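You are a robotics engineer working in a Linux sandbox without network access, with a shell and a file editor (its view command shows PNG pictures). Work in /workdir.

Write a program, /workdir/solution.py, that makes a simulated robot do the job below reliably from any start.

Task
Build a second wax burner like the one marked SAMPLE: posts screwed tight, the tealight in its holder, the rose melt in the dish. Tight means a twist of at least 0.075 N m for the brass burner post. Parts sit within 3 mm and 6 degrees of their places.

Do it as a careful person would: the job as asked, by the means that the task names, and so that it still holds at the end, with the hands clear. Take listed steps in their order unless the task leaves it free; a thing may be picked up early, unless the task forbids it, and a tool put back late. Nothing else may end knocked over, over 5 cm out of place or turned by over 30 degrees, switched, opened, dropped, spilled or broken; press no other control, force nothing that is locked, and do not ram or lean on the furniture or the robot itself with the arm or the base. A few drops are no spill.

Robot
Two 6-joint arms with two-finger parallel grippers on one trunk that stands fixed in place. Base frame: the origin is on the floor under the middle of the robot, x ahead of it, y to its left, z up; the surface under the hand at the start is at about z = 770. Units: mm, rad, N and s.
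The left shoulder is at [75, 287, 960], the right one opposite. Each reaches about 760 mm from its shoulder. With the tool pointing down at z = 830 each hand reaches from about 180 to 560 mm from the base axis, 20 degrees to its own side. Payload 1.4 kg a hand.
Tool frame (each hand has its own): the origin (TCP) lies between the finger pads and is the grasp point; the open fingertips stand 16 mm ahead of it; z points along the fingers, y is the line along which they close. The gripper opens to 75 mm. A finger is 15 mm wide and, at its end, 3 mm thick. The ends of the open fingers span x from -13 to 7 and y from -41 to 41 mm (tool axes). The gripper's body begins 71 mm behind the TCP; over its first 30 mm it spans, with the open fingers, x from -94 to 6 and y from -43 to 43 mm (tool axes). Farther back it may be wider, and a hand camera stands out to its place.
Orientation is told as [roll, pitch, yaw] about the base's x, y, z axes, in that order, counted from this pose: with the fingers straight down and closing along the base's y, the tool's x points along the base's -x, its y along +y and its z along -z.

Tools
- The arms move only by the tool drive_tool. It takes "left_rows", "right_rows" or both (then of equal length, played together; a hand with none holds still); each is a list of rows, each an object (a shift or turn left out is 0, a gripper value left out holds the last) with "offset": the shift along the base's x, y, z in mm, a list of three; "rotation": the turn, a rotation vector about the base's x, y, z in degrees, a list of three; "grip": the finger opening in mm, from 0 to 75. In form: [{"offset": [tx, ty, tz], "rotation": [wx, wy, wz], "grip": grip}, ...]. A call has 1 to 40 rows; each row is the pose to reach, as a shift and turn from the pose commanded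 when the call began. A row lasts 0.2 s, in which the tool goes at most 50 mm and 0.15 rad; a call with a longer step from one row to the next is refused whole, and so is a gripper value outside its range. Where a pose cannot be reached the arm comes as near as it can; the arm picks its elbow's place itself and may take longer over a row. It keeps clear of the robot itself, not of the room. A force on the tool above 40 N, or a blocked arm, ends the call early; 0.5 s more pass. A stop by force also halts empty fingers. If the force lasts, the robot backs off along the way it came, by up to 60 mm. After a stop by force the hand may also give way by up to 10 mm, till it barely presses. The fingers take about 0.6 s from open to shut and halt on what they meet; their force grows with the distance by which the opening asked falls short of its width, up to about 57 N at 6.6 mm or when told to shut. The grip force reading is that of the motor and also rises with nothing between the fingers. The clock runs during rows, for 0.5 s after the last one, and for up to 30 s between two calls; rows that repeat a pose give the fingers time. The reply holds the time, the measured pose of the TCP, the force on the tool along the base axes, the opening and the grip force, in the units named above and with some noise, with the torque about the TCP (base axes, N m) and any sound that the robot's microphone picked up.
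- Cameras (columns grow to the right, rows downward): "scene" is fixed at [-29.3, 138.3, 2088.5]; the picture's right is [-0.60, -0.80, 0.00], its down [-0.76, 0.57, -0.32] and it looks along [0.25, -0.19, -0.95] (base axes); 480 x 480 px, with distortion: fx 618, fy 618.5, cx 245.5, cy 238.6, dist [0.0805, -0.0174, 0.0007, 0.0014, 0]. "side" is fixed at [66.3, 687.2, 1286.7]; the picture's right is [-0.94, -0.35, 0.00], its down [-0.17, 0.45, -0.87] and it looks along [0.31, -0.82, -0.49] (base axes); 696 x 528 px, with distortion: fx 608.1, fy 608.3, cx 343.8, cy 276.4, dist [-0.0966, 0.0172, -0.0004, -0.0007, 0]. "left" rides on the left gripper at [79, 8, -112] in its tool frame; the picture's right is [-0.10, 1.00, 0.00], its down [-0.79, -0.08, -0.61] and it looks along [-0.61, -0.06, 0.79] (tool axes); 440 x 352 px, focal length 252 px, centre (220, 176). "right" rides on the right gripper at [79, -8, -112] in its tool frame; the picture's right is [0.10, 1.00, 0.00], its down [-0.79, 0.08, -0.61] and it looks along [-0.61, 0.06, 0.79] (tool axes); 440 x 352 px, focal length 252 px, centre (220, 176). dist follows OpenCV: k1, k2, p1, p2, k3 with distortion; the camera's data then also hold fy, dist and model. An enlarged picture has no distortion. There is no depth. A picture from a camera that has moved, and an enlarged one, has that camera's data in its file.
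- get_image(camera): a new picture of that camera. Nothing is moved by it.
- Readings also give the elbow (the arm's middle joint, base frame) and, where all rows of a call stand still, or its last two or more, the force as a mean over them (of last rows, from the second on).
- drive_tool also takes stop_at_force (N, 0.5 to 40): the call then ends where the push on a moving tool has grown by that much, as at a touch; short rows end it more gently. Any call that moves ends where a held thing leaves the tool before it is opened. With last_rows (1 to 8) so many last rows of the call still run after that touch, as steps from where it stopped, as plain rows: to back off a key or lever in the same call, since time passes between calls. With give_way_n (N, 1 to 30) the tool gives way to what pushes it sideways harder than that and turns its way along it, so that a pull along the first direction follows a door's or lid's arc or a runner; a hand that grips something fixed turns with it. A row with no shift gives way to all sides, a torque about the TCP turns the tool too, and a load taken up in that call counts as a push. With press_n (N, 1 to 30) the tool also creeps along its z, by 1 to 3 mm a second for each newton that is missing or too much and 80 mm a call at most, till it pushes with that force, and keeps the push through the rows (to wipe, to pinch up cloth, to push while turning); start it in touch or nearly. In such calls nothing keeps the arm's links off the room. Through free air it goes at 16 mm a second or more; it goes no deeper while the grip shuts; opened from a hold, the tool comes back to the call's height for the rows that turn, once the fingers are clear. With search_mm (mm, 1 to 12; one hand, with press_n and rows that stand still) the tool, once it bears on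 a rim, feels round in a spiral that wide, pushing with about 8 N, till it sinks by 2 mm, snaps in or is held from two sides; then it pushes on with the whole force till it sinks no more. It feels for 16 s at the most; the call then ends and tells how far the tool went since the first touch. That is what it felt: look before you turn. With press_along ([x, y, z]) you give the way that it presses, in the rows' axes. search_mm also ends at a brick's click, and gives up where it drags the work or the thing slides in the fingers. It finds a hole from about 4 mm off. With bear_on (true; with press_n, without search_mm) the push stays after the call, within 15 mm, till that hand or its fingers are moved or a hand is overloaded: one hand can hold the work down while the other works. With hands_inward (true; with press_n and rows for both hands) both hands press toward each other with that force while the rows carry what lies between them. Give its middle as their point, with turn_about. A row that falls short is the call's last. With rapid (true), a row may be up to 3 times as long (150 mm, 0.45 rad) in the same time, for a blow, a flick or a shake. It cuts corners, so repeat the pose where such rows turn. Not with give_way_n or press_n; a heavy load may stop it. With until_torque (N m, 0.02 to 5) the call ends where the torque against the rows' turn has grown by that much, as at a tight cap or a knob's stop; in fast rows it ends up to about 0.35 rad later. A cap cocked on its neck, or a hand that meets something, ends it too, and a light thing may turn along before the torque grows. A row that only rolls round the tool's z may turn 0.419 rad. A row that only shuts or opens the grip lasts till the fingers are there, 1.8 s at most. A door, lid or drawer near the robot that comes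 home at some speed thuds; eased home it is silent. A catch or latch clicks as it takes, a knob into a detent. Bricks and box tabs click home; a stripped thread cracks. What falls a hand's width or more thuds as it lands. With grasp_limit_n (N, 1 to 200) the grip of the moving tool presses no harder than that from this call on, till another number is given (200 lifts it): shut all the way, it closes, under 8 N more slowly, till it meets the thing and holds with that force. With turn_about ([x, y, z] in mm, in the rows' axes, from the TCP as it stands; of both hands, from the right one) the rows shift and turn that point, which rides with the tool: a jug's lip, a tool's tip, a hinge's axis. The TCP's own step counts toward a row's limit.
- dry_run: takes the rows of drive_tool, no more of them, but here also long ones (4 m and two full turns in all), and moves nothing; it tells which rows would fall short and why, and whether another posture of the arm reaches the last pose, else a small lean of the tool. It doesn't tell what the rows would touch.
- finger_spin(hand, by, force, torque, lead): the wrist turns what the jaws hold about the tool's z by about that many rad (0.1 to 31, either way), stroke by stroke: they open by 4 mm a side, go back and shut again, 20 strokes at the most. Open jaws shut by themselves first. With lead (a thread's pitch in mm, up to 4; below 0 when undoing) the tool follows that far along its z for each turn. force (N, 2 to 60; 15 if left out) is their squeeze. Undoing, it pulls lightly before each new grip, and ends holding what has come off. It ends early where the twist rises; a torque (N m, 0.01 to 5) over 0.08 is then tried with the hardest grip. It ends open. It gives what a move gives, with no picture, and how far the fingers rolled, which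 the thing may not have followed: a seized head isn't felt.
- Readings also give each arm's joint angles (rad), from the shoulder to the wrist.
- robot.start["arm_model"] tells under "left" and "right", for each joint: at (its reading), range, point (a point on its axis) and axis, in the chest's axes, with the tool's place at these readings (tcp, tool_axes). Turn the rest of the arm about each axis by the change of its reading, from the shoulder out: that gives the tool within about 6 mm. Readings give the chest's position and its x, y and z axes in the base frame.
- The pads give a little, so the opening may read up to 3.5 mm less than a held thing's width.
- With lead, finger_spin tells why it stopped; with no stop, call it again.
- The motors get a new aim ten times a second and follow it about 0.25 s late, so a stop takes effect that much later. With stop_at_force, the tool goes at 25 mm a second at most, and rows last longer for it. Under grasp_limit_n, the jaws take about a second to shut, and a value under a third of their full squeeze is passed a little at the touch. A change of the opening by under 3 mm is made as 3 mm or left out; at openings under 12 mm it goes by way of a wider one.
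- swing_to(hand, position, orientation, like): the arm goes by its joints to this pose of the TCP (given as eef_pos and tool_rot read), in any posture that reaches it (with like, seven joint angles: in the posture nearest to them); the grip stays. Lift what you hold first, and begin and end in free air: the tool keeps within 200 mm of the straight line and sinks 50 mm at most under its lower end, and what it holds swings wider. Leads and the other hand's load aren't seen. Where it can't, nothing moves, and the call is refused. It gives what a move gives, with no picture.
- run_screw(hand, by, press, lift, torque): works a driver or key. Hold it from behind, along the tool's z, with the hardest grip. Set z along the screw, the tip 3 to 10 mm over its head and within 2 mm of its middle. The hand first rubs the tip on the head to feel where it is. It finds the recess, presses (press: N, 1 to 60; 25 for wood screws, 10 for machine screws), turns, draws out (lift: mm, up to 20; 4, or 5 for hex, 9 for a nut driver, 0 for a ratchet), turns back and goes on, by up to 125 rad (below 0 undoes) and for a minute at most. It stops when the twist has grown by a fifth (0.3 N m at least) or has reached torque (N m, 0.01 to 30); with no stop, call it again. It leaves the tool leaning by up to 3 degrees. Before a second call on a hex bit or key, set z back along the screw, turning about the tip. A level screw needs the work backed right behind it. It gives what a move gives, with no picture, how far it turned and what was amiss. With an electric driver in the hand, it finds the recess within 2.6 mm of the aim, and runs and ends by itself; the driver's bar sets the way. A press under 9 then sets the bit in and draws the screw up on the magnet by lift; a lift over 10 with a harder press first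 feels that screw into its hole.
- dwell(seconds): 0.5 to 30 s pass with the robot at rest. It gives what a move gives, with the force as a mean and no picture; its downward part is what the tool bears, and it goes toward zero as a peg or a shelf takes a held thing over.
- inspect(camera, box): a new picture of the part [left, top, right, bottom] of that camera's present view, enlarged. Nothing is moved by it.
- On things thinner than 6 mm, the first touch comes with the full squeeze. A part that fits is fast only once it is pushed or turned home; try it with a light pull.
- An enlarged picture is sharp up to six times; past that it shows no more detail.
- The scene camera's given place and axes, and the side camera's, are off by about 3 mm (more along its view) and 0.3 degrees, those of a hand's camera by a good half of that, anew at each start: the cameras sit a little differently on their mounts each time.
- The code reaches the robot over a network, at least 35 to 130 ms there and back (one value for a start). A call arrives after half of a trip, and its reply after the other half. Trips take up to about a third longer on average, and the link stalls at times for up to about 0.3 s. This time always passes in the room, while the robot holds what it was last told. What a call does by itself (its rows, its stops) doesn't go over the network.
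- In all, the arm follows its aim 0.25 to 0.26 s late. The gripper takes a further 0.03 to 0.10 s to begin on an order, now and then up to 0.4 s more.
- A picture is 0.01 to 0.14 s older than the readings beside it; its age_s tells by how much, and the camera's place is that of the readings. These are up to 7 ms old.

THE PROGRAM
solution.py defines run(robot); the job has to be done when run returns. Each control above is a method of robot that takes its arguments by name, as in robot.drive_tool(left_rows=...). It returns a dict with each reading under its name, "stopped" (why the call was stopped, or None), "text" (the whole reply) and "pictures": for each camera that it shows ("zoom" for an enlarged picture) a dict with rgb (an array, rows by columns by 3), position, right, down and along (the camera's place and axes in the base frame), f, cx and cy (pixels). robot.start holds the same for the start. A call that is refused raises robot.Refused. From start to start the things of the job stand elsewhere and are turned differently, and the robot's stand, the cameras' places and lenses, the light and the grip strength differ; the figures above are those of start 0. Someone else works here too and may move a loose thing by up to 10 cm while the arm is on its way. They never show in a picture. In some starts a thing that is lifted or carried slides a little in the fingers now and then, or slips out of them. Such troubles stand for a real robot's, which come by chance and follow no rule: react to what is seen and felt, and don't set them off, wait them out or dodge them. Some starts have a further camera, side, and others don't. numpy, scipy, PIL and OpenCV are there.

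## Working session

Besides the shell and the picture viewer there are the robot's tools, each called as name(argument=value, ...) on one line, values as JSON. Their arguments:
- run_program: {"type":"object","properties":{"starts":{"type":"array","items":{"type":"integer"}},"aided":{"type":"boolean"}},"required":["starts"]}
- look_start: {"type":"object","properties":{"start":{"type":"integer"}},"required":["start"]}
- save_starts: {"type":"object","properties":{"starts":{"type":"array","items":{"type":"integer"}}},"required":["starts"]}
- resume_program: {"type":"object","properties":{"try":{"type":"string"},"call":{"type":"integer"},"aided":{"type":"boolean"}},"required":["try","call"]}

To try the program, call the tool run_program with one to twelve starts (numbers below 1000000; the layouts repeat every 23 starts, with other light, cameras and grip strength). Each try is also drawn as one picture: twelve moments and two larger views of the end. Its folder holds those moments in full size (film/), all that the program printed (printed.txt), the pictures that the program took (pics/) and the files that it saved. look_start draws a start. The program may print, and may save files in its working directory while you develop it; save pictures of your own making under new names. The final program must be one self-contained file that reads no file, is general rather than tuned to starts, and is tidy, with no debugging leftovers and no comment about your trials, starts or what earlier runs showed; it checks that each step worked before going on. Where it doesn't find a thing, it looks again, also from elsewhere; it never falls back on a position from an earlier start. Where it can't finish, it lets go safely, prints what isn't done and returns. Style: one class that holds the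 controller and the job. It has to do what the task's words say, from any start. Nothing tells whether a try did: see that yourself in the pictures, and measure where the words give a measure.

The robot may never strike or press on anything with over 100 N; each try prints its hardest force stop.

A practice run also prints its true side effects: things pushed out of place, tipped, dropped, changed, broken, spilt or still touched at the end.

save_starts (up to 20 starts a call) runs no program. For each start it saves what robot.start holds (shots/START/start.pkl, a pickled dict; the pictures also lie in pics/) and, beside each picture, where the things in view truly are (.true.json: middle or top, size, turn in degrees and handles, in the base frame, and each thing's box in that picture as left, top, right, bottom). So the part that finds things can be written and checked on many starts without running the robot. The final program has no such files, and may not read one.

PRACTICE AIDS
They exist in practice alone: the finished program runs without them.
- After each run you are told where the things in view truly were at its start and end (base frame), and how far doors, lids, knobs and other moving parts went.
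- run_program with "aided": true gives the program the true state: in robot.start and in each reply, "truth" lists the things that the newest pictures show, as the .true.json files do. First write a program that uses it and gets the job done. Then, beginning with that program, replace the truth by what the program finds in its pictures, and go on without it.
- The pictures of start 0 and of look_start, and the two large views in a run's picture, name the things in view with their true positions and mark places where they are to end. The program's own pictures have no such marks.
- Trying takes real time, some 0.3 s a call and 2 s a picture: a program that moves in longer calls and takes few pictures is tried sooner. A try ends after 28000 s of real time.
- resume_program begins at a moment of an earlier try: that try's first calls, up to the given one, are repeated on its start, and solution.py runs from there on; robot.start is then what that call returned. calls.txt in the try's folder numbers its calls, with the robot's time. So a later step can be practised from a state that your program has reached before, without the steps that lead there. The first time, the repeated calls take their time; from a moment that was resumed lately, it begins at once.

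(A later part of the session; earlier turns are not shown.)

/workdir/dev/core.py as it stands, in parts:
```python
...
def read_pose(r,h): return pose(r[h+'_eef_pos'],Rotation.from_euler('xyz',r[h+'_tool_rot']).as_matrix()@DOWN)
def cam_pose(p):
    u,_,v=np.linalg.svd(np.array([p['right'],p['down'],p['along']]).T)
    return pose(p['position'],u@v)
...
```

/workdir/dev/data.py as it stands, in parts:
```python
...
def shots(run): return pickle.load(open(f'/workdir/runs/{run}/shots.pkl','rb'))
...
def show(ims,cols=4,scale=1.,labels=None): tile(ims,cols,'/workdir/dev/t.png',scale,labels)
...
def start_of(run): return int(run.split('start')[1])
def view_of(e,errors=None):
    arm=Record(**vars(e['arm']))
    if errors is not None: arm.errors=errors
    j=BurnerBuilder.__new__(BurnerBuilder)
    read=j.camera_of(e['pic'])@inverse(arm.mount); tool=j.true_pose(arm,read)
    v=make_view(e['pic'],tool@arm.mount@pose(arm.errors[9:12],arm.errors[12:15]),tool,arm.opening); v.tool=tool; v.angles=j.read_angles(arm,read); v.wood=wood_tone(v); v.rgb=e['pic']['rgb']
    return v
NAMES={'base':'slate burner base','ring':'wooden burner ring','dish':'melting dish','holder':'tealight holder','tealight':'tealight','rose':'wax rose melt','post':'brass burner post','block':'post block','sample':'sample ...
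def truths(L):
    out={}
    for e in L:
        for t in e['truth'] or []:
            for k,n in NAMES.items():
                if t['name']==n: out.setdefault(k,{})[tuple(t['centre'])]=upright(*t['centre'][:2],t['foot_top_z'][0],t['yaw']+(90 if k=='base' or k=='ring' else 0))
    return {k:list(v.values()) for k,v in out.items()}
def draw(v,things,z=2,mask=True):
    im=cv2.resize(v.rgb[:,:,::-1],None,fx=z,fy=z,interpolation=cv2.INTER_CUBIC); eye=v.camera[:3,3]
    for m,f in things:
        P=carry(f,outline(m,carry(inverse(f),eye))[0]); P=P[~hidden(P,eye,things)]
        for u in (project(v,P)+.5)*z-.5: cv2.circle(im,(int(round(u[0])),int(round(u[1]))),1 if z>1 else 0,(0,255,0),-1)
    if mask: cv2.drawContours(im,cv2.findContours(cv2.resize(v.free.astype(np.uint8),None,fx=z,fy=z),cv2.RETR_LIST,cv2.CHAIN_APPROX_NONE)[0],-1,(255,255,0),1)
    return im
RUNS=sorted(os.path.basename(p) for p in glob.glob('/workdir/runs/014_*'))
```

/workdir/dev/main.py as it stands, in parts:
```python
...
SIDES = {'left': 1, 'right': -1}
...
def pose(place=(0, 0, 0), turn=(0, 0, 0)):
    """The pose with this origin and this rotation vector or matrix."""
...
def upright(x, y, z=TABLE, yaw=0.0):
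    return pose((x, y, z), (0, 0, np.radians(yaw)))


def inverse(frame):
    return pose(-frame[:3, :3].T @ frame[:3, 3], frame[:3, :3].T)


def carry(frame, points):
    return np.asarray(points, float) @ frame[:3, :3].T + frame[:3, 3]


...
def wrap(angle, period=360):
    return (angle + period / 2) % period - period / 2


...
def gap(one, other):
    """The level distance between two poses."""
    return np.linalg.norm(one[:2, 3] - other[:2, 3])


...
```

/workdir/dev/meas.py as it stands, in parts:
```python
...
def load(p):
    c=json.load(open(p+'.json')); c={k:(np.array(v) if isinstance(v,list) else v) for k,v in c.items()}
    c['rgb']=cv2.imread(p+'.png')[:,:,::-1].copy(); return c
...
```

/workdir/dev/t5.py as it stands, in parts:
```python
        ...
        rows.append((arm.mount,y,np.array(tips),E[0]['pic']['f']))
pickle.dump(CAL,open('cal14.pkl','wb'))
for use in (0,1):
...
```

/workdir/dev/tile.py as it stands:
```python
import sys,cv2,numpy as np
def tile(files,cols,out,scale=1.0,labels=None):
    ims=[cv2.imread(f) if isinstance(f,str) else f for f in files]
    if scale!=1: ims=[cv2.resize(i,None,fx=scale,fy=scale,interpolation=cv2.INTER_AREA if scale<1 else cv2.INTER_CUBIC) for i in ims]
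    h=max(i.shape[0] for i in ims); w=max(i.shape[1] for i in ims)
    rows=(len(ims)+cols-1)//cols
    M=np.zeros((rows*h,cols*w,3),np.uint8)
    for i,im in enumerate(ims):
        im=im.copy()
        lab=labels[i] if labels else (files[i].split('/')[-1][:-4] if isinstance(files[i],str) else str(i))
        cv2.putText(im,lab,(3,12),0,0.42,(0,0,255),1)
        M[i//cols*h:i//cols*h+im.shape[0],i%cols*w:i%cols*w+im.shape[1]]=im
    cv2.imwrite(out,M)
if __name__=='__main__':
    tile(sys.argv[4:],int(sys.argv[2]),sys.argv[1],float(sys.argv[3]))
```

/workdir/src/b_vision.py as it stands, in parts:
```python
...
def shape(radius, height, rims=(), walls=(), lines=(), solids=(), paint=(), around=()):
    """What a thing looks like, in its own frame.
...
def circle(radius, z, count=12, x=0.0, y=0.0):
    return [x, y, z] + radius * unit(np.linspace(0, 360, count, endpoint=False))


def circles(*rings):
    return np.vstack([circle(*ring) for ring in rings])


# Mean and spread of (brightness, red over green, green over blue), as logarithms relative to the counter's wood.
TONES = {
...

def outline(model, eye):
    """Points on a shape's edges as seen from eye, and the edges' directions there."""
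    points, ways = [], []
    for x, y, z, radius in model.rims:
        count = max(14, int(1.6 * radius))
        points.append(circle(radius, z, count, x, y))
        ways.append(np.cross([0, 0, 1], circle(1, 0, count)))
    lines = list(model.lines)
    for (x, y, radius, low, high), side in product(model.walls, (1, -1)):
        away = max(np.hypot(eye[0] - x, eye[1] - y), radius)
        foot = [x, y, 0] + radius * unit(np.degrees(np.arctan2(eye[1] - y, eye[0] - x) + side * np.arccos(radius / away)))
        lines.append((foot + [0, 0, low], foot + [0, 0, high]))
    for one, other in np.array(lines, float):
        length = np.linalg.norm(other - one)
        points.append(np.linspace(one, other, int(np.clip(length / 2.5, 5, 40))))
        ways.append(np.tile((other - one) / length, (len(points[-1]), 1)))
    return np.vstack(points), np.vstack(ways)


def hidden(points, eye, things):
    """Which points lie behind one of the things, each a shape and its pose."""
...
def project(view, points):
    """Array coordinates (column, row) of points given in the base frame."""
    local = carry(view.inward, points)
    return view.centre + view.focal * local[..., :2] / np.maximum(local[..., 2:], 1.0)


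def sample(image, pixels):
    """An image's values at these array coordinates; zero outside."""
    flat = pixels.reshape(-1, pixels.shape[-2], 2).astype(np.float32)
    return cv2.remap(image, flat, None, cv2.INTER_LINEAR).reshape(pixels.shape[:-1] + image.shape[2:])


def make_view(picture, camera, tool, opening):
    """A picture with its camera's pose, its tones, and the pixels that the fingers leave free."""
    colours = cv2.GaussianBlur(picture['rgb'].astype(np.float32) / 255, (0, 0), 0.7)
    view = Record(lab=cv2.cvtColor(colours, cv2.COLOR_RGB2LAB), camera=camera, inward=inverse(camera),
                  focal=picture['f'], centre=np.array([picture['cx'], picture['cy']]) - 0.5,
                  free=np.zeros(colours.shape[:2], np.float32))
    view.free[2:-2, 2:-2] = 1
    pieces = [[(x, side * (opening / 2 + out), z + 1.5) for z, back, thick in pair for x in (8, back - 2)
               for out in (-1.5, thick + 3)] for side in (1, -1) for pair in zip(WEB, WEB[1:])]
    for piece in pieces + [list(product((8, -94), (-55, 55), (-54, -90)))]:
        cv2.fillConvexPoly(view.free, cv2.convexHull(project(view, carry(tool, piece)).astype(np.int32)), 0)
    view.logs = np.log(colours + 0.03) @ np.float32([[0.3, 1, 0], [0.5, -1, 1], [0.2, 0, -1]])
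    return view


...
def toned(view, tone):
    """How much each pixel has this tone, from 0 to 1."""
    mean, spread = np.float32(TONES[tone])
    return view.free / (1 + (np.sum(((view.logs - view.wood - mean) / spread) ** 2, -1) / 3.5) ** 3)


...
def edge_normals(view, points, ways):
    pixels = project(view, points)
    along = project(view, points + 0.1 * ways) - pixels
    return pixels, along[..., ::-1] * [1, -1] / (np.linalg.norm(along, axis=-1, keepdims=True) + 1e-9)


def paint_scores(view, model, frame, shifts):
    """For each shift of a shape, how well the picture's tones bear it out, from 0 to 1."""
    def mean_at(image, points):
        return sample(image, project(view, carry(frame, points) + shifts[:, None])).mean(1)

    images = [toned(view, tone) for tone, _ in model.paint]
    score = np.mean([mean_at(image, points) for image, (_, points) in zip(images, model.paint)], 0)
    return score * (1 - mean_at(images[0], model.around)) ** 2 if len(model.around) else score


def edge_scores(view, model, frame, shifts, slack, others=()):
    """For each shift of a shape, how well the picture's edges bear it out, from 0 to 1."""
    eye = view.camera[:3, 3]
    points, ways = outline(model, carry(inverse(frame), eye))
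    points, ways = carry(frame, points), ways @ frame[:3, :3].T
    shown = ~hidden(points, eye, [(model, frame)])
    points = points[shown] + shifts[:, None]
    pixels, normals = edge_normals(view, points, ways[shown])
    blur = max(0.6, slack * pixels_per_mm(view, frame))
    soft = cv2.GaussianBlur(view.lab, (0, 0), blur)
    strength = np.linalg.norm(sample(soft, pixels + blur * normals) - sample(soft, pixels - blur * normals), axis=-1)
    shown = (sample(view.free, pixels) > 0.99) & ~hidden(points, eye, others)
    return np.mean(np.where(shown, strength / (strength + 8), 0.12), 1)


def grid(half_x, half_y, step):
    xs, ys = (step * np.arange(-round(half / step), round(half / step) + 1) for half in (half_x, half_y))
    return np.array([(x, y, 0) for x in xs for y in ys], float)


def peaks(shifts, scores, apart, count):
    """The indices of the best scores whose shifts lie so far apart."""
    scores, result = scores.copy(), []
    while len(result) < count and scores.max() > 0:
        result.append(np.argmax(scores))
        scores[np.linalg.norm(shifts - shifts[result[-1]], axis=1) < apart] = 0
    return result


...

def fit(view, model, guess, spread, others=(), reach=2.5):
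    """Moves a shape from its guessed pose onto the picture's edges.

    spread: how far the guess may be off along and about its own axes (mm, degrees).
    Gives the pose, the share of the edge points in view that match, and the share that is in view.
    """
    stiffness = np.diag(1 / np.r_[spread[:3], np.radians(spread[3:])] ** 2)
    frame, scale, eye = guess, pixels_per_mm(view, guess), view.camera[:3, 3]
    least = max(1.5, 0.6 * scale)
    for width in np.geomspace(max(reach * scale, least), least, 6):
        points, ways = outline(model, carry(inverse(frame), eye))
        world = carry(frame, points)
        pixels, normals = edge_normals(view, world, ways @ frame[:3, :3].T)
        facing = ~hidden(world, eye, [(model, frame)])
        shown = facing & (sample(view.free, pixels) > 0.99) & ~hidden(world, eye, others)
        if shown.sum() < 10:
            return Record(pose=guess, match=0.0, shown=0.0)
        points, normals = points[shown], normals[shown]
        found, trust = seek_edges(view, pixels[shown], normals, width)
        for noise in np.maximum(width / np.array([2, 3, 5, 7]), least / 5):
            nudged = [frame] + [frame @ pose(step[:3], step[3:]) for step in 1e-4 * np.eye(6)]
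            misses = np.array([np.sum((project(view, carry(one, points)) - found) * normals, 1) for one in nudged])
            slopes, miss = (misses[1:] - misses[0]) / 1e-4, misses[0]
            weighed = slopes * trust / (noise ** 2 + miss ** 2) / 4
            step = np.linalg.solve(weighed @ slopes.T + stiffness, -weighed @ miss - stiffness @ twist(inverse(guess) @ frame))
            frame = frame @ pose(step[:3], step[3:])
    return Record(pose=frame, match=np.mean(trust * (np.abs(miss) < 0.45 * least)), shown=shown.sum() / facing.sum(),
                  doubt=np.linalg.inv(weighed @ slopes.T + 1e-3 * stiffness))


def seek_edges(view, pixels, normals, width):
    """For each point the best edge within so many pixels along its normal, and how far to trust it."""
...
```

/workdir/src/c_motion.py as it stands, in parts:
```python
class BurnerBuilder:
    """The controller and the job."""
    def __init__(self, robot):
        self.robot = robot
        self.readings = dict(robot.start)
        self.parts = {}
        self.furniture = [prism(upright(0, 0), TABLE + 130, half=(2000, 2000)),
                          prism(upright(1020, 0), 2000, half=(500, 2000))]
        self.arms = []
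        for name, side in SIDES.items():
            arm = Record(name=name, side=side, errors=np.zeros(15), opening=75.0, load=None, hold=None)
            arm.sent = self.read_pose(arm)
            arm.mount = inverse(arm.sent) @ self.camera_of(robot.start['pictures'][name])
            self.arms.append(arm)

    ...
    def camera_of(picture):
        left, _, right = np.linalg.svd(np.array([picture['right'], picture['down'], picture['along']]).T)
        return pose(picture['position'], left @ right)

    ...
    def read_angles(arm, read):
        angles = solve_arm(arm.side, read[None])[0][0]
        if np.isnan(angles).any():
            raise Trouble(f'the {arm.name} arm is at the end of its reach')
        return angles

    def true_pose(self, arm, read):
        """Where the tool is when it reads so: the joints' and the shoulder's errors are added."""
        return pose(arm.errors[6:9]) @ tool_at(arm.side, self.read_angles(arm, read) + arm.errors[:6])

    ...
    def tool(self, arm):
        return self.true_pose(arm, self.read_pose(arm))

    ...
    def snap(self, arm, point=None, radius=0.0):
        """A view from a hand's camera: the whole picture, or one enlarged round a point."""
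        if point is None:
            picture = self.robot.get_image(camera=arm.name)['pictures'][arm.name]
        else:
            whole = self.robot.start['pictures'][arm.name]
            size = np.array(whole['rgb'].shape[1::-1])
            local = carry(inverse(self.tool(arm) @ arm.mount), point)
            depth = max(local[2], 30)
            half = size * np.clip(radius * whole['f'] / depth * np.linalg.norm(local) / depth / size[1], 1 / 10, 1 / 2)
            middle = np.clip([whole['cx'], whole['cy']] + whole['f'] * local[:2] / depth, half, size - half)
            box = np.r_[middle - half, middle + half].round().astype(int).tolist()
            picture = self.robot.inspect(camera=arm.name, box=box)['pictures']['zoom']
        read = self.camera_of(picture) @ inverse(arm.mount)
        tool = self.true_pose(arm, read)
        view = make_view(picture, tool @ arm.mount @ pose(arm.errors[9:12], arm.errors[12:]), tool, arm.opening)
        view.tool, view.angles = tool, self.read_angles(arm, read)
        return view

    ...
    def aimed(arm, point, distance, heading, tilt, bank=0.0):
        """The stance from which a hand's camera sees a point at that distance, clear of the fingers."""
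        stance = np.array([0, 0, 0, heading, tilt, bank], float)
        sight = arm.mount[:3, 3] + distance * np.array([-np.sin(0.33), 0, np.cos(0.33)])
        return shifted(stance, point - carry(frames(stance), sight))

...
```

```bash
cd /workdir/dev; cat > t6.py <<'E'
from data import *
from core import read_pose,cam_pose
items=[]
for s in range(23):
    st=pickle.load(open(f'/workdir/shots/{s}/start.pkl','rb'))
    for h in SIDES:
        m=inverse(read_pose(st,h))@cam_pose(st['pictures'][h]); v=make_view(st['pictures'][h],m,np.eye(4),75); v.free[2:-2,2:-2]=1; v.rgb=st['pictures'][h]['rgb']; v.h=h; items.append(v)
def model(p):
    L=[]
    for s in (1,-1):
        L+=[((p[0],s*37.5,10),(p[1],s*37.5,-25)),((6,s*p[2],10),(6,s*p[3],-8)),((6,s*p[4],-14),(6,s*p[5],-42))]
    return shape(0,0,lines=L)
p=np.array([-11,-41,41,45,47,56.])
if __name__=='__main__':
    ims=[draw(v,[(model(p),np.eye(4))],4,False)[440:1150,200:1660] for v in (items[0],items[13])]
    show(ims,1,.9)
E
python3 t6.py
```

```text
(no output)
```

View /workdir/dev/t.png

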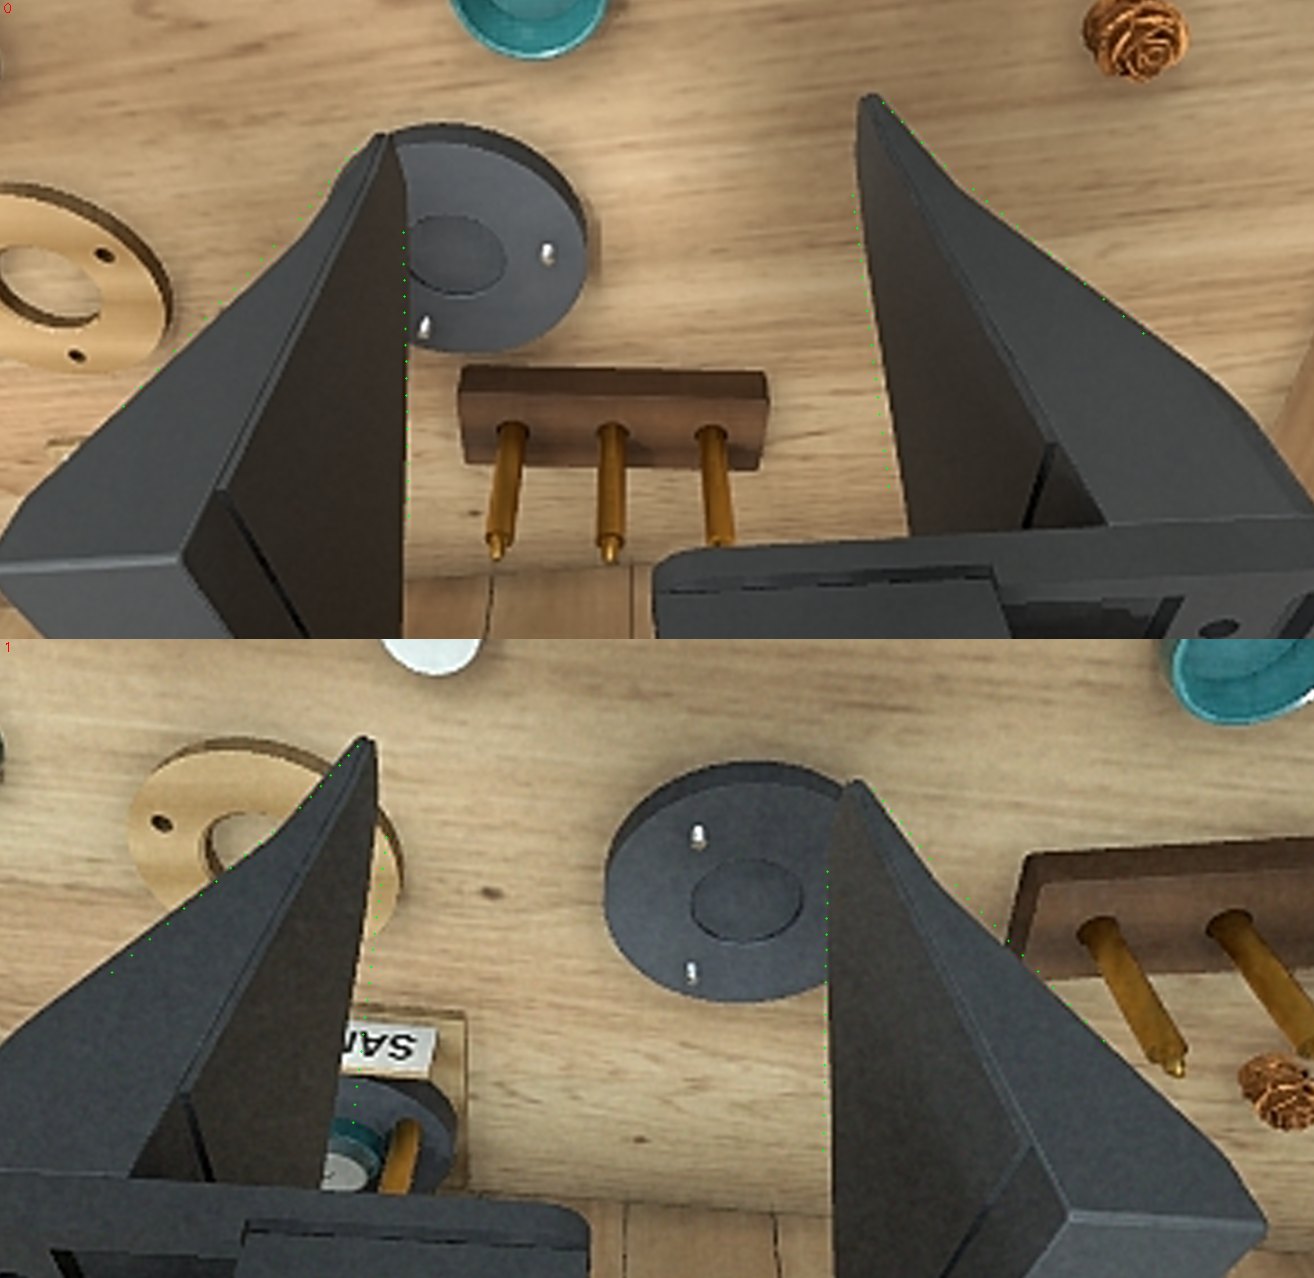

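```bash
cd /workdir/dev; cat > t7.py <<'E'
from t6 import *
F=[np.eye(4)]*len(items)
for it in range(7):
    m=model(p); fs=[fit(v,m,np.eye(4),(3,3,3,.1,.1,.1),reach=3.5) for v in items]; J=[];R=[]; mean=np.mean([f.pose[:3,3]*[1,0,1] for f in fs],0)
    for v,f in zip(items,fs):
        P,W=outline(m,np.zeros(3)); px,n=edge_normals(v,carry(f.pose,P),W); found,trust=seek_edges(v,px,n,2.5)
        res=lambda p:np.sum((project(v,carry(pose(-mean)@f.pose,outline(model(p),np.zeros(3))[0]))-found)*n,1)
        r=res(p); w=np.sqrt(trust/(1+(np.sum((px-found)*n,1)/.6)**2)); R.append(r*w); J.append(np.array([(res(p+d)-r)/1e-5 for d in 1e-5*np.eye(6)]).T*w[:,None])
    p=p-np.linalg.lstsq(np.vstack(J),np.concatenate(R),rcond=None)[0]
    T=np.array([f.pose[:3,3] for f in fs]); print(p,np.mean([f.match for f in fs]).round(2),min(f.match for f in fs).round(2),T.mean(0),T.std(0))
Mt=np.array([v.camera[:3,3]*[1,SIDES[v.h],1] for v in items]); print('corr given mount vs shift',[np.corrcoef((Mt[:,k]*np.array([SIDES[v.h] if k==1 else 1 for v in items]))[::2],T[::2,k])[0,1].round(2) for k in range(3)])
CAL=pickle.load(open('cal14.pkl','rb'))
for r in RUNS:
    L=shots(r)
    for h in SIDES:
        out=[]
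        for e in [e for e in L if e['cam']==h and e['tag']=='survey']:
            v=make_view(e['pic'],e['arm'].mount,np.eye(4),75); v.free[2:-2,2:-2]=1; f=fit(v,model(p),np.eye(4),(3,3,3,.1,.1,.1),reach=3.5); out.append(carry(v.inward,f.pose[:3,3])-carry(v.inward,[0,0,0]))
        y=CAL[r,h]; print(np.median(out,0),np.std(out,0),carry(inverse(pose(y[9:12],y[12:15]))@v.inward,[0,0,0])-carry(v.inward,[0,0,0]))
E
python3 t7.py
```

```text
[ -9.75 -34.79  40.66  43.92  45.86  56.63] 0.48 0.36 [ 0.14 -0.18 -2.94] [1.2  1.5  1.71]
[-10.36 -34.6   40.73  43.93  45.45  57.  ] 0.87 0.7 [-0.03 -0.2   0.21] [1.26 1.51 2.03]
[-10.55 -34.51  40.73  43.93  45.36  57.08] 0.92 0.77 [-0.01 -0.2   0.04] [1.27 1.51 2.03]
[-10.6  -34.47  40.73  43.93  45.35  57.1 ] 0.92 0.8 [-0.   -0.2   0.01] [1.26 1.51 2.02]
[-10.62 -34.45  40.73  43.93  45.35  57.1 ] 0.93 0.81 [-0.  -0.2  0. ] [1.26 1.51 2.02]
[-10.63 -34.44  40.73  43.93  45.35  57.1 ] 0.93 0.8 [-0.  -0.2  0. ] [1.26 1.51 2.02]
[-10.63 -34.44  40.73  43.93  45.35  57.11] 0.93 0.8 [-0.  -0.2 -0. ] [1.26 1.51 2.02]
corr given mount vs shift [np.float64(0.51), np.float64(0.7), np.float64(-0.1)]
[2.33 1.7  1.5 ] [0.04 0.06 0.17] [1.4  2.   0.88]
[-0.07  0.95  1.22] [0.01 0.03 0.1 ] [-0.1   1.43  1.3 ]
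[-2.71 -0.99  0.71] [0.03 0.04 0.09] [-1.22 -1.05  1.45]
[ 0.13  0.4  -6.99] [0.03 0.07 0.15] [-0.01  1.76 -4.96]
[ 1.25 -1.24 -3.44] [0.01 0.03 0.05] [-0.3   1.46 -3.46]
[ 1.31  1.39 -0.79] [0.01 0.08 0.11] [ 0.67  1.29 -0.25]
[ 0.83 -2.29 -0.16] [0.   0.04 0.14] [-0.02  1.48  0.67]
[ 0.37  0.69 -0.19] [0.01 0.05 0.08] [-0.28  0.64  2.66]
[-0.81 -2.    4.07] [0.01 0.01 0.03] [-0.15 -0.66  5.31]
[-1.03 -1.38 -0.04] [0.01 0.08 0.09] [-1.78 -1.95  2.01]
[-0.49 -0.73  3.84] [0.03 0.05 0.2 ] [0.15 0.38 1.75]
[-1.05 -0.06  0.15] [0.01 0.06 0.07] [ 0.35 -1.86  2.93]
```

```bash
cd /workdir/dev; cat > t8.py <<'E'
from data import *
CAL=pickle.load(open('cal14.pkl','rb'))
box=lambda xs,ys,zs:np.array(list(product(xs,ys,zs)),float)
PTS={'base':('base',circles((56,20),(36,20,8))),'baseside':('base',circles((56,6))),'ring':('ring',circles((54,11),(35,11))),'dish':('dish',circles((24,18),(12,12))),'holder':('holder',circles((18,10),(8,8))),
'tealight':('tealight',circles((12,16))),'rose':('rose',circles((9,14),(6,24))),'post':('post',box([0],[0],range(30,80,8))),'block':('block',box([-72,-28,28,72],[-20,20],[22])),'label':('sample',box([-35,-20,0,20,35],[-72],[14,30]))}
V={k:[] for k in PTS}; W=[]; ims=[]
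for r in RUNS:
    L=shots(r); T=truths(L)
    for e in L:
        v=view_of(e,CAL[r,e['cam']]); W.append(v.wood)
        for k,(n,P) in PTS.items():
            for F in T.get(n,[]):
                u=project(v,carry(F@(upright(0,0,0,0)),P))
                if (sample(v.free,u)>.99).all():
                    V[k].append(sample(v.logs,u)-v.wood)
        if 'sample' in T and e['tag']=='survey':
            F=T['sample'][0]; u=project(v,carry(F,box([-60,60],[-70,0],[0,110])))
            if (sample(v.free,u)>.99).all(): ims.append((v,F))
print('wood',np.mean(W,0),np.std(W,0))
for k,a in V.items():
    if a: a=np.vstack(a); print(k,len(a),np.percentile(a,10,0),np.median(a,0),np.percentile(a,90,0))
print(len(ims))
out=[]
for v,F in ims[:6]:
    m=shape(0,0,lines=[((-68,-79,0),(68,-79,0)),((-68,-79,0),(-68,79,0)),((68,-79,0),(68,79,0))]); u=project(v,F[:3,3]+[0,0,50]).astype(int)*4
    im=cv2.copyMakeBorder(draw(v,[(m,F)],4,False),300,300,300,300,0); out.append(im[u[1]+20:u[1]+600,u[0]+40:u[0]+560])
show(out,3)
E
python3 t8.py
```

```text
wood [-0.47  0.19  0.28] [0.1  0.02 0.02]
base 3480 [-0.66 -0.21 -0.31] [-0.48 -0.2  -0.29] [-0.4  -0.18 -0.27]
baseside 2124 [-0.82 -0.21 -0.31] [-0.51 -0.19 -0.29] [-0.4  -0.16 -0.25]
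ring 144 [-0.16 -0.01  0.04] [0.02 0.02 0.09] [0.16 0.05 0.14]
dish 792 [-0.73 -1.   -0.31] [-0.47 -0.81 -0.28] [-0.23 -0.62 -0.25]
holder 1464 [-0.97 -1.04 -0.3 ] [-0.46 -0.83 -0.28] [-0.25 -0.63 -0.25]
tealight 588 [ 0.31 -0.2  -0.27] [ 0.39 -0.18 -0.24] [ 0.52 -0.16 -0.21]
rose 480 [-0.84  0.2   0.26] [-0.56  0.29  0.37] [-0.31  0.37  0.54]
post 518 [-0.85  0.16  0.58] [-0.59  0.21  0.69] [-0.44  0.27  0.82]
block 128 [-0.73  0.1   0.  ] [-0.51  0.12  0.04] [-0.31  0.2   0.5 ]
label 220 [-0.15 -0.18 -0.25] [ 0.18 -0.15 -0.22] [ 0.43 -0.13 -0.2 ]
1
```

View /workdir/dev/t.png

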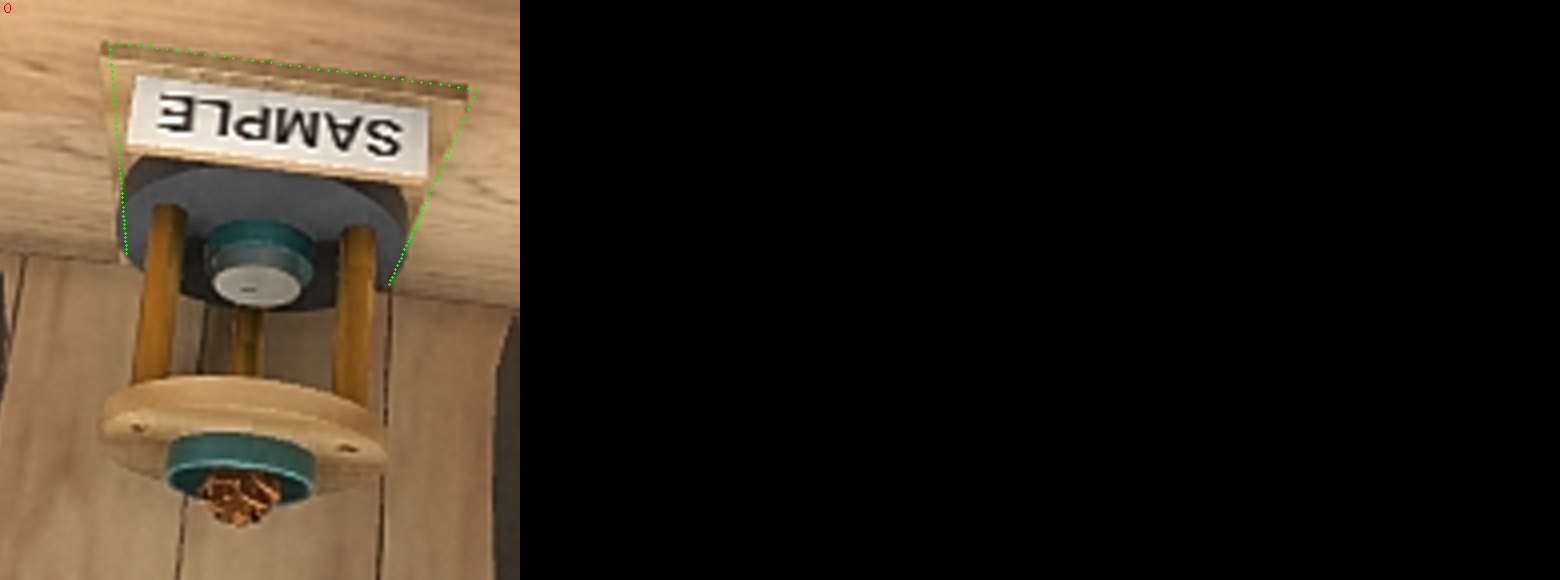

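```bash
cd /workdir; python3 - <<'E'
p='src/b_vision.py'; s=open(p).read()
i=s.index("# Mean and spread of (bright"); k=s.index("def outline(model, eye):")
s=s[:i]+'''def box(xs, ys, zs):
    return np.array(list(product(xs, ys, zs)), float)


def loop(*corners):
    return list(zip(corners, corners[1:] + corners[:1]))


def joined(model, additions):
    """A shape together with others, each given with its upright pose in the first one's frame."""
    result = shape(**vars(model))
    for other, frame in additions:
        def moved(x, y):
            return carry(frame, (x, y, 0))[:2]

        lift = frame[2, 3]
        result.rims += [(*moved(x, y), z + lift, radius) for x, y, z, radius in other.rims]
        result.walls += [(*moved(x, y), radius, low + lift, high + lift) for x, y, radius, low, high in other.walls]
        result.solids += [(*moved(x, y), *radii, low + lift, high + lift) for x, y, *radii, low, high in other.solids]
        result.paint += [(tone, carry(frame, points)) for tone, points in other.paint]
        result.height = max(result.height, other.height + lift)
    return result


# Mean and spread of (brightness, red over green, green over blue), as logarithms relative to the counter's wood.
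TONES = {
    'slate': ((-0.55, -0.20, -0.29), (0.28, 0.06, 0.08)),
    'teal': ((-0.45, -0.80, -0.28), (0.45, 0.25, 0.12)),
    'white': ((0.35, -0.18, -0.24), (0.17, 0.06, 0.07)),
    'wax': ((-0.50, 0.29, 0.38), (0.40, 0.09, 0.14)),
    'brass': ((-0.55, 0.20, 0.70), (0.35, 0.08, 0.17)),
    'walnut': ((-0.60, 0.13, 0.03), (0.22, 0.05, 0.09)),
}
STUDS = circle(46, 0, 3)[:, :2]
SHAPES = {
    'base': shape(64, 29, rims=[(0, 0, 19, 64), (0, 0, 1.5, 64), (0, 0, 19.4, 25.6)],
                  walls=[(x, y, 2.85, 21.5, 28) for x, y in STUDS],
                  solids=[(0, 0, 26, 64, 1.5, 19)] + [(x, y, 0, 2.85, 20, 28.5) for x, y in STUDS],
                  paint=[('slate', circles((58, 20), (64, 9), (33, 20, 8)))], around=circle(84, 10)),
    'holder': shape(24, 14, rims=[(0, 0, 13.8, 24), (0, 0, 14, 20.3), (0, 0, 0.5, 24)],
                    solids=[(0, 0, 20.3, 24, 0.5, 13.8)],
                    paint=[('teal', circles((22, 14), (24, 7), (10, 14, 6)))], around=circles((33, 7), (30, 17))),
    'tealight': shape(19, 16, rims=[(0, 0, 16, 19), (0, 0, 0, 19)], walls=[(0, 0, 19, 2, 14)], solids=[(0, 0, 0, 19, 0, 16)],
                      paint=[('white', circles((14, 16), (7, 16, 6)))], around=circle(28, 18)),
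    'post': shape(7.5, 96, rims=[(0, 0, 84.5, 7.5), (0, 0, 0.3, 7.5)], walls=[(0, 0, 7.5, 2, 83), (0, 0, 3.3, 86, 91)],
                  solids=[(0, 0, 0, 7.5, 0.3, 84.5), (0, 0, 0, 3.3, 84, 93)],
                  paint=[('brass', np.vstack([circle(7.5, z, 5) for z in range(8, 80, 14)]))]),
    'ring': shape(60, 11, rims=[(0, 0, 11, 60), (0, 0, 0, 60), (0, 0, 11, 29.4), (0, 0, 0, 27.6)]
                  + [(x, y, 11, 4.5) for x, y in STUDS], solids=[(0, 0, 28.5, 60, 0, 11)]),
    'dish': shape(31.5, 24, rims=[(0, 0, 23.8, 31.2), (0, 0, 24, 28.3), (0, 0, 12, 31.2), (0, 0, 0, 26.3)],
                  solids=[(0, 0, 28.3, 31.2, 12, 23.8), (0, 0, 0, 26.3, 0, 4), (0, 0, 24, 26.3, 4, 12)],
                  paint=[('teal', circles((29.5, 24), (31, 16), (16, 24, 6)))], around=circle(41, 20)),
    'rose': shape(17, 34, rims=[(0, 0, 0, 14.3)], walls=[(0, 0, 14.3, 1, 6)], solids=[(0, 0, 0, 14.3, 0, 28)],
                  paint=[('wax', circles((14.3, 5, 8), (14.3, 18, 8), (8, 28, 6)))], around=circle(27, 18)),
    'block': shape(90, 22, lines=loop((-85, -30, 22), (85, -30, 22), (85, 30, 22), (-85, 30, 22)),
                   solids=[(x, 0, 9.4, 30, 0, 22) for x in (-55, 0, 55)],
                   paint=[('walnut', box((-76, -40, -20, 20, 40, 76), (-22, 0, 22), [22]))]),
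    'stud': shape(3, 29, walls=[(0, 0, 2.85, 21.5, 28)], rims=[(0, 0, 29, 2.6)], solids=[(0, 0, 0, 2.85, 20, 28.5)]),
    'hole': shape(4.5, 11, rims=[(0, 0, 11, 4.5)]),
    'fingers': shape(0, 0, lines=[[(x, side * y, z) for x, y, z in line] for side in (1, -1) for line in (
        ((-10.6, 37.5, 10), (-34.4, 37.5, -25)), ((6, 40.7, 10), (6, 43.9, -8)), ((6, 45.4, -14), (6, 57.1, -42)))]),
}
# Where each part belongs: the part that carries it, and the height of its foot there.
SEATS = {'holder': ('base', 16.0), 'post': ('base', 20.0), 'tealight': ('holder', 5.0), 'ring': ('base', 105.0),
         'dish': ('ring', -1.0), 'rose': ('dish', 3.0)}
BLOCK_HOLES = [upright(x, 0, 6) for x in (-55, 0, 55)]
SHAPES['sample'] = joined(shape(105, 151, paint=[('white', box([-72], (-38, -12, 12, 38), (12, 34)))]), [
    (SHAPES['base'], upright(11, 0, 6)), (SHAPES['holder'], upright(11, 0, 22)), (SHAPES['ring'], upright(11, 0, 111)),
    (SHAPES['dish'], upright(11, 0, 110)), *[(SHAPES['post'], upright(11 + x, y, 26)) for x, y in STUDS]])


'''+s[k:]
s=s.replace('''    return view


def wood_tone(view):
    logs = view.logs[view.free > 0]
    woody = (logs[:, 1] > 0.08) & (logs[:, 2] > 0.08)
    return np.median(logs[woody] if woody.any() else logs, 0)
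''','''    return view


def wood_tone(view):
    logs = view.logs[view.free > 0]
    woody = (logs[:, 1] > 0.08) & (logs[:, 2] > 0.08)
    return np.median(logs[woody] if woody.any() else logs, 0)
''')
i=s.index("def paint_scores("); k=s.index("def edge_scores(")
s=s[:i]+'''def paint_scores(view, model, frame, shifts, others=()):
    """For each shift of a shape, how well the picture's tones bear it out, from 0 to 1."""
    def share(tone, points, covers):
        """The share of the points in view that have the tone; a few unseen ones count against it."""
        points = carry(frame, points)
        points = points[~hidden(points, view.camera[:3, 3], covers)]
        if not len(points):
            return np.full(len(shifts), 0.5)
        pixels = project(view, points + shifts[:, None])
        return sample(toned(view, tone), pixels).mean(1) / sample(view.free, pixels).mean(1).clip(0.6)

    score = np.mean([share(tone, points, [(model, frame), *others]) for tone, points in model.paint], 0)
    return score * (1 - share(model.paint[0][0], model.around, [])) ** 2 if len(model.around) else score


'''+s[k:]
s=s.replace('''    mean, spread = np.float32(TONES[tone])
    return view.free / (1 + (np.sum(((view.logs - view.wood - mean) / spread) ** 2, -1) / 3.5) ** 3)
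''','''    if tone not in view.tones:
        mean, spread = np.float32(TONES[tone])
        view.tones[tone] = view.free / (1 + (np.sum(((view.logs - view.wood - mean) / spread) ** 2, -1) / 4) ** 3)
    return view.tones[tone]
''').replace("free=np.zeros(colours.shape[:2], np.float32))","free=np.zeros(colours.shape[:2], np.float32), tones={})")
i=s.index("def peaks("); k=s.index("def fit(")
s=s[:i]+'''def likely_poses(view, model, guesses, shifts, others=(), count=3):
    """The poses, among all shifts of all guesses, at which a shape is most likely; the best come first."""
    if model.paint:
        scores = np.array([paint_scores(view, model, guess, shifts, others) for guess in guesses])
    else:
        tops = shape(0, 0, rims=[rim for rim in model.rims if rim[:3] == (0, 0, model.height)])
        scores = np.array([edge_scores(view, tops, guess, shifts, 1.6, others) for guess in guesses])
    places = np.array([guess[:3, 3] + shifts for guess in guesses])
    result = []
    while len(result) < count and scores.max() > 0.22:
        which, shift = np.unravel_index(np.argmax(scores), scores.shape)
        result.append(pose(shifts[shift]) @ guesses[which])
        scores[np.linalg.norm(places - places[which, shift], axis=2) < max(15, model.radius / 2)] = 0
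    return result


def slide(view, model, frame, shifts, others=()):
    """The pose shifted to where the picture's edges and tones bear a shape out best."""
    scores = edge_scores(view, model, frame, shifts, 0.9, others)
    if model.paint:
        scores *= 0.3 + paint_scores(view, model, frame, shifts, others)
    return pose(shifts[np.argmax(scores)]) @ frame


def turn_to_marks(view, marks, frame, others=()):
    """The pose turned so that its three marks (studs, posts or holes) lie where the picture shows them."""
    shifts = circle(46, 0, 360) @ frame[:3, :3].T
    total = sum(np.roll(edge_scores(view, mark, frame, shifts, 0.5, others), -120 * i) for i, mark in enumerate(marks))
    turns = wrap(np.arange(360))
    return frame @ upright(0, 0, 0, turns[np.argmax(total * (1 - np.abs(turns) / 2000))])


'''+s[k:]
s=s.replace("return Record(pose=guess, match=0.0, shown=0.0)","return Record(pose=guess, match=0.0, shown=0.0, doubt=np.eye(6))")
open(p,'w').write(s)

p='src/c_motion.py'; s=open(p).read()
s=s.replace("errors=np.zeros(15), opening=75.0, load=None, hold=None)","errors=np.zeros(9), opening=75.0, load=None, hold=None, wood=None)")
s=s.replace("            self.arms.append(arm)","            arm.eye = arm.mount\n            self.arms.append(arm)")
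s=s.replace("        self.parts = {}\n","        self.parts = {}\n        self.sightings = []\n")
s=s.replace("local = carry(inverse(self.tool(arm) @ arm.mount), point)","local = carry(inverse(self.tool(arm) @ arm.eye), point)")
s=s.replace("""        view = make_view(picture, tool @ arm.mount @ pose(arm.errors[9:12], arm.errors[12:]), tool, arm.opening)
        view.tool, view.angles = tool, self.read_angles(arm, read)
""","""        view = make_view(picture, tool @ arm.eye, tool, arm.opening)
        if arm.wood is None:
            arm.wood = wood_tone(view)
        view.arm, view.read, view.tool, view.wood = arm, read, tool, arm.wood
""")
s=s.replace("arm.errors[6:9]","arm.errors[6:]").replace("sight = arm.mount[:3, 3]","sight = arm.eye[:3, 3]")
open(p,'w').write(s)
E
dev/mk; cd dev; python3 - <<'E'
s=open('data.py').read()
i=s.index('def view_of'); k=s.index('NAMES=')
s=s[:i]+'''def view_of(e,errors=None,wood=None):
    arm=Record(**vars(e['arm']))
    if errors is not None:
        arm.errors=errors[:9]; arm.eye=arm.mount@pose(errors[9:12],errors[12:15])
    j=BurnerBuilder.__new__(BurnerBuilder)
    read=j.camera_of(e['pic'])@inverse(arm.mount); tool=j.true_pose(arm,read)
    v=make_view(e['pic'],tool@arm.eye,tool,arm.opening); v.tool=tool; v.read=read; v.arm=arm; v.rgb=e['pic']['rgb']
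    v.wood=wood if wood is not None else arm.wood if getattr(arm,'wood',None) is not None else wood_tone(v)
    return v
'''+s[k:]
s=s.replace("(90 if k=='base' or k=='ring' else 0)","(90 if k in('base','ring','sample') else 0)")
open('data.py','w').write(s)
E
cat > t9.py <<'E'
from data import *
import time
CAL=pickle.load(open('cal14.pkl','rb'))
SH=dict(SHAPES); SH['block']=joined(SHAPES['block'],[(SHAPES['post'],h) for h in BLOCK_HOLES])
for r in RUNS:
    L=shots(r); T=truths(L); wood={}; res={k:[] for k in NAMES if k!='post'}; t0=time.time()
    for e in L:
        if e['tag']!='survey': continue
        v=view_of(e,CAL[r,e['cam']],wood.get(e['cam'])); wood[e['cam']]=v.wood
        sh=grid(290,560,4)+[560,0,0]; sh=sh[sample(v.free,project(v,sh[:,None]+[0,0,785]))[:,0]>.5]
        for k in res:
            m=SH[k]; gs=[upright(0,0,yaw=a) for a in (range(0,180,10) if k=='block' else [0])]; s=sh[::3] if k=='block' else sh
            for F in likely_poses(v,m,gs,s,count=2):
                sc=paint_scores(v,m,F,np.zeros((1,3)))[0] if m.paint else edge_scores(v,m,slide(v,m,F,grid(6,6,1.5)),np.zeros((1,3)),.9)[0]
                res[k].append((sc,min(gap(F,t) for t in T[k])))
    print(r,round(time.time()-t0))
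    for k,a in res.items(): print('   ',k,'hit',' '.join('%.2f/%d'%x for x in sorted([x for x in a if x[1]<20])[::-1][:5]),'| miss',' '.join('%.2f/%d'%x for x in sorted([x for x in a if x[1]>=20])[::-1][:2]))
E
python3 t9.py
```

```text
696 solution.pyTraceback (most recent call last):
  File "/workdir/dev/t9.py", line 10, in <module>
    sh=grid(290,560,4)+[560,0,0]; sh=sh[sample(v.free,project(v,sh[:,None]+[0,0,785]))[:,0]>.5]
                                        ~~~~~~^^^^^^^^^^^^^^^^^^^^^^^^^^^^^^^^^^^^^^^^
  File "/workdir/dev/main.py", line 316, in sample
    return cv2.remap(image, flat, None, cv2.INTER_LINEAR).reshape(pixels.shape[:-1] + image.shape[2:])
           ~~~~~~~~~^^^^^^^^^^^^^^^^^^^^^^^^^^^^^^^^^^^^^
cv2.error: OpenCV(4.12.0) /io/opencv/modules/imgproc/src/imgwarp.cpp:1713: error: (-215:Assertion failed) dst.cols < SHRT_MAX && dst.rows < SHRT_MAX && src.cols < SHRT_MAX && src.rows < SHRT_MAX in function 'remap'
```

```bash
cd /workdir; python3 - <<'E'
p='src/b_vision.py'; s=open(p).read()
s=s.replace("""    flat = pixels.reshape(-1, pixels.shape[-2], 2).astype(np.float32)
    return cv2.remap(image, flat, None, cv2.INTER_LINEAR).reshape(pixels.shape[:-1] + image.shape[2:])
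""","""    count = pixels.size // 2
    rows = np.zeros((count // 1000 + 1, 1000, 2), np.float32)
    rows.reshape(-1, 2)[:count] = pixels.reshape(-1, 2)
    values = cv2.remap(image, rows, None, cv2.INTER_LINEAR)
    return values.reshape(rows.size // 2, -1)[:count].reshape(pixels.shape[:-1] + image.shape[2:])
""")
open(p,'w').write(s)
E
dev/mk; cd dev; python3 t9.py
```

```text
699 solution.py
014_start101 8
    base hit 0.97/9 0.84/1 0.80/8 0.79/3 0.73/9 | miss 0.65/23 0.64/25
    ring hit  | miss 0.35/231 0.33/228
    dish hit 0.92/14 0.89/8 0.87/4 0.83/8 0.82/11 | miss 0.64/256 0.62/244
    holder hit 0.69/2 0.67/6 0.64/5 0.63/3 0.56/10 | miss 0.42/243 0.40/255
    tealight hit 0.99/4 0.99/5 0.99/1 0.99/5 0.98/12 | miss 0.65/211 0.62/211
    rose hit 0.78/4 0.67/4 0.58/10 0.26/12 | miss 0.37/638 0.34/517
    block hit 0.68/3 0.62/7 0.47/6 0.34/19 0.31/14 | miss 0.49/51 0.38/50
    sample hit 0.59/4 0.52/4 0.42/8 | miss 0.27/771 0.24/371
014_start102 8
    base hit 0.94/5 0.89/5 0.89/1 0.83/9 0.61/13 | miss 0.69/27 0.66/27
    ring hit  | miss 0.37/191 0.34/163
    dish hit 0.96/5 0.96/5 0.94/13 0.89/5 0.87/10 | miss 0.54/22 0.49/84
    holder hit 0.60/5 0.59/9 0.57/5 0.54/14 | miss 0.46/77 0.41/81
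    tealight hit 0.99/5 0.99/3 0.99/7 0.60/1 0.38/9 | miss 0.68/610 0.61/257
    rose hit 0.79/5 0.74/9 0.70/8 0.32/19 | miss 0.44/280 0.38/345
    block hit 0.42/18 0.36/17 | miss 0.42/92 0.41/70
    sample hit 0.46/6 0.45/2 0.29/2 | miss 0.33/412 0.23/367
014_start105 8
    base hit 0.93/7 0.79/7 0.79/7 0.76/13 0.74/19 | miss 0.57/21 0.56/29
    ring hit  | miss 0.34/208 0.32/167
    dish hit 0.92/7 0.88/3 0.84/7 0.81/14 0.42/3 | miss 0.47/262 0.41/266
    holder hit 0.42/15 0.41/6 0.41/2 0.40/16 0.36/7 | miss 0.42/21 0.38/23
    tealight hit 0.96/3 0.93/5 0.84/3 0.75/6 0.70/6 | miss 0.60/267 0.57/216
    rose hit 0.38/7 0.37/9 0.34/7 | miss 0.38/426 0.35/31
    block hit 0.65/19 0.63/7 0.49/9 | miss 0.46/476 0.40/50
    sample hit 0.46/16 0.45/14 | miss 0.33/43 0.26/39
014_start106 9
    base hit 0.78/3 0.74/7 0.72/3 0.28/11 | miss 0.60/29 0.46/28
    ring hit  | miss 0.33/217 0.31/145
    dish hit 0.86/3 0.86/7 | miss 0.71/718 0.67/130
    holder hit 0.71/2 0.69/6 0.66/6 0.62/2 0.62/2 | miss 0.35/25 0.33/341
    tealight hit 0.99/6 0.99/2 0.71/2 | miss 0.70/229 0.64/235
    rose hit 0.83/6 0.72/7 0.67/7 0.63/10 0.35/10 | miss 0.50/25 0.40/633
    block hit 0.61/12 0.52/9 | miss 0.44/48 0.36/72
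    sample hit 0.54/7 0.45/2 | miss 0.36/816 0.24/24
014_start115 10
    base hit 0.97/2 0.91/5 0.87/3 0.79/6 0.67/12 | miss 0.85/21 0.83/20
    ring hit 0.43/6 | miss 0.33/213 0.32/234
    dish hit 0.90/10 0.86/4 0.83/3 0.55/13 0.38/13 | miss 0.61/261 0.39/273
    holder hit 0.75/2 0.73/6 | miss 0.36/265 0.31/253
    tealight hit 0.98/3 | miss 0.78/193 0.61/257
    rose hit 0.73/2 0.54/9 0.26/16 | miss 0.40/418 0.36/693
    block hit 0.63/5 0.54/5 0.44/13 0.41/10 | miss 0.54/334 0.37/41
    sample hit 0.58/4 0.52/8 0.35/2 | miss 0.40/439 0.27/52
014_start120 10
    base hit 0.95/4 0.89/4 0.89/5 0.83/5 0.63/17 | miss 0.92/20 0.78/23
    ring hit 0.37/3 0.32/3 | miss 0.39/297 0.36/265
    dish hit 0.86/11 0.73/7 0.73/8 0.72/19 0.54/19 | miss 0.46/530 0.45/510
    holder hit 0.60/5 | miss 0.36/518 0.35/536
    tealight hit 0.99/2 0.99/6 0.97/6 0.92/2 0.41/18 | miss 0.68/419 0.67/602
    rose hit 0.42/7 | miss 0.44/28 0.39/23
    block hit 0.52/6 0.50/8 0.35/8 0.32/12 | miss 0.50/557 0.49/479
    sample hit 0.61/6 0.51/6 0.33/2 | miss 0.29/50 0.21/778
```

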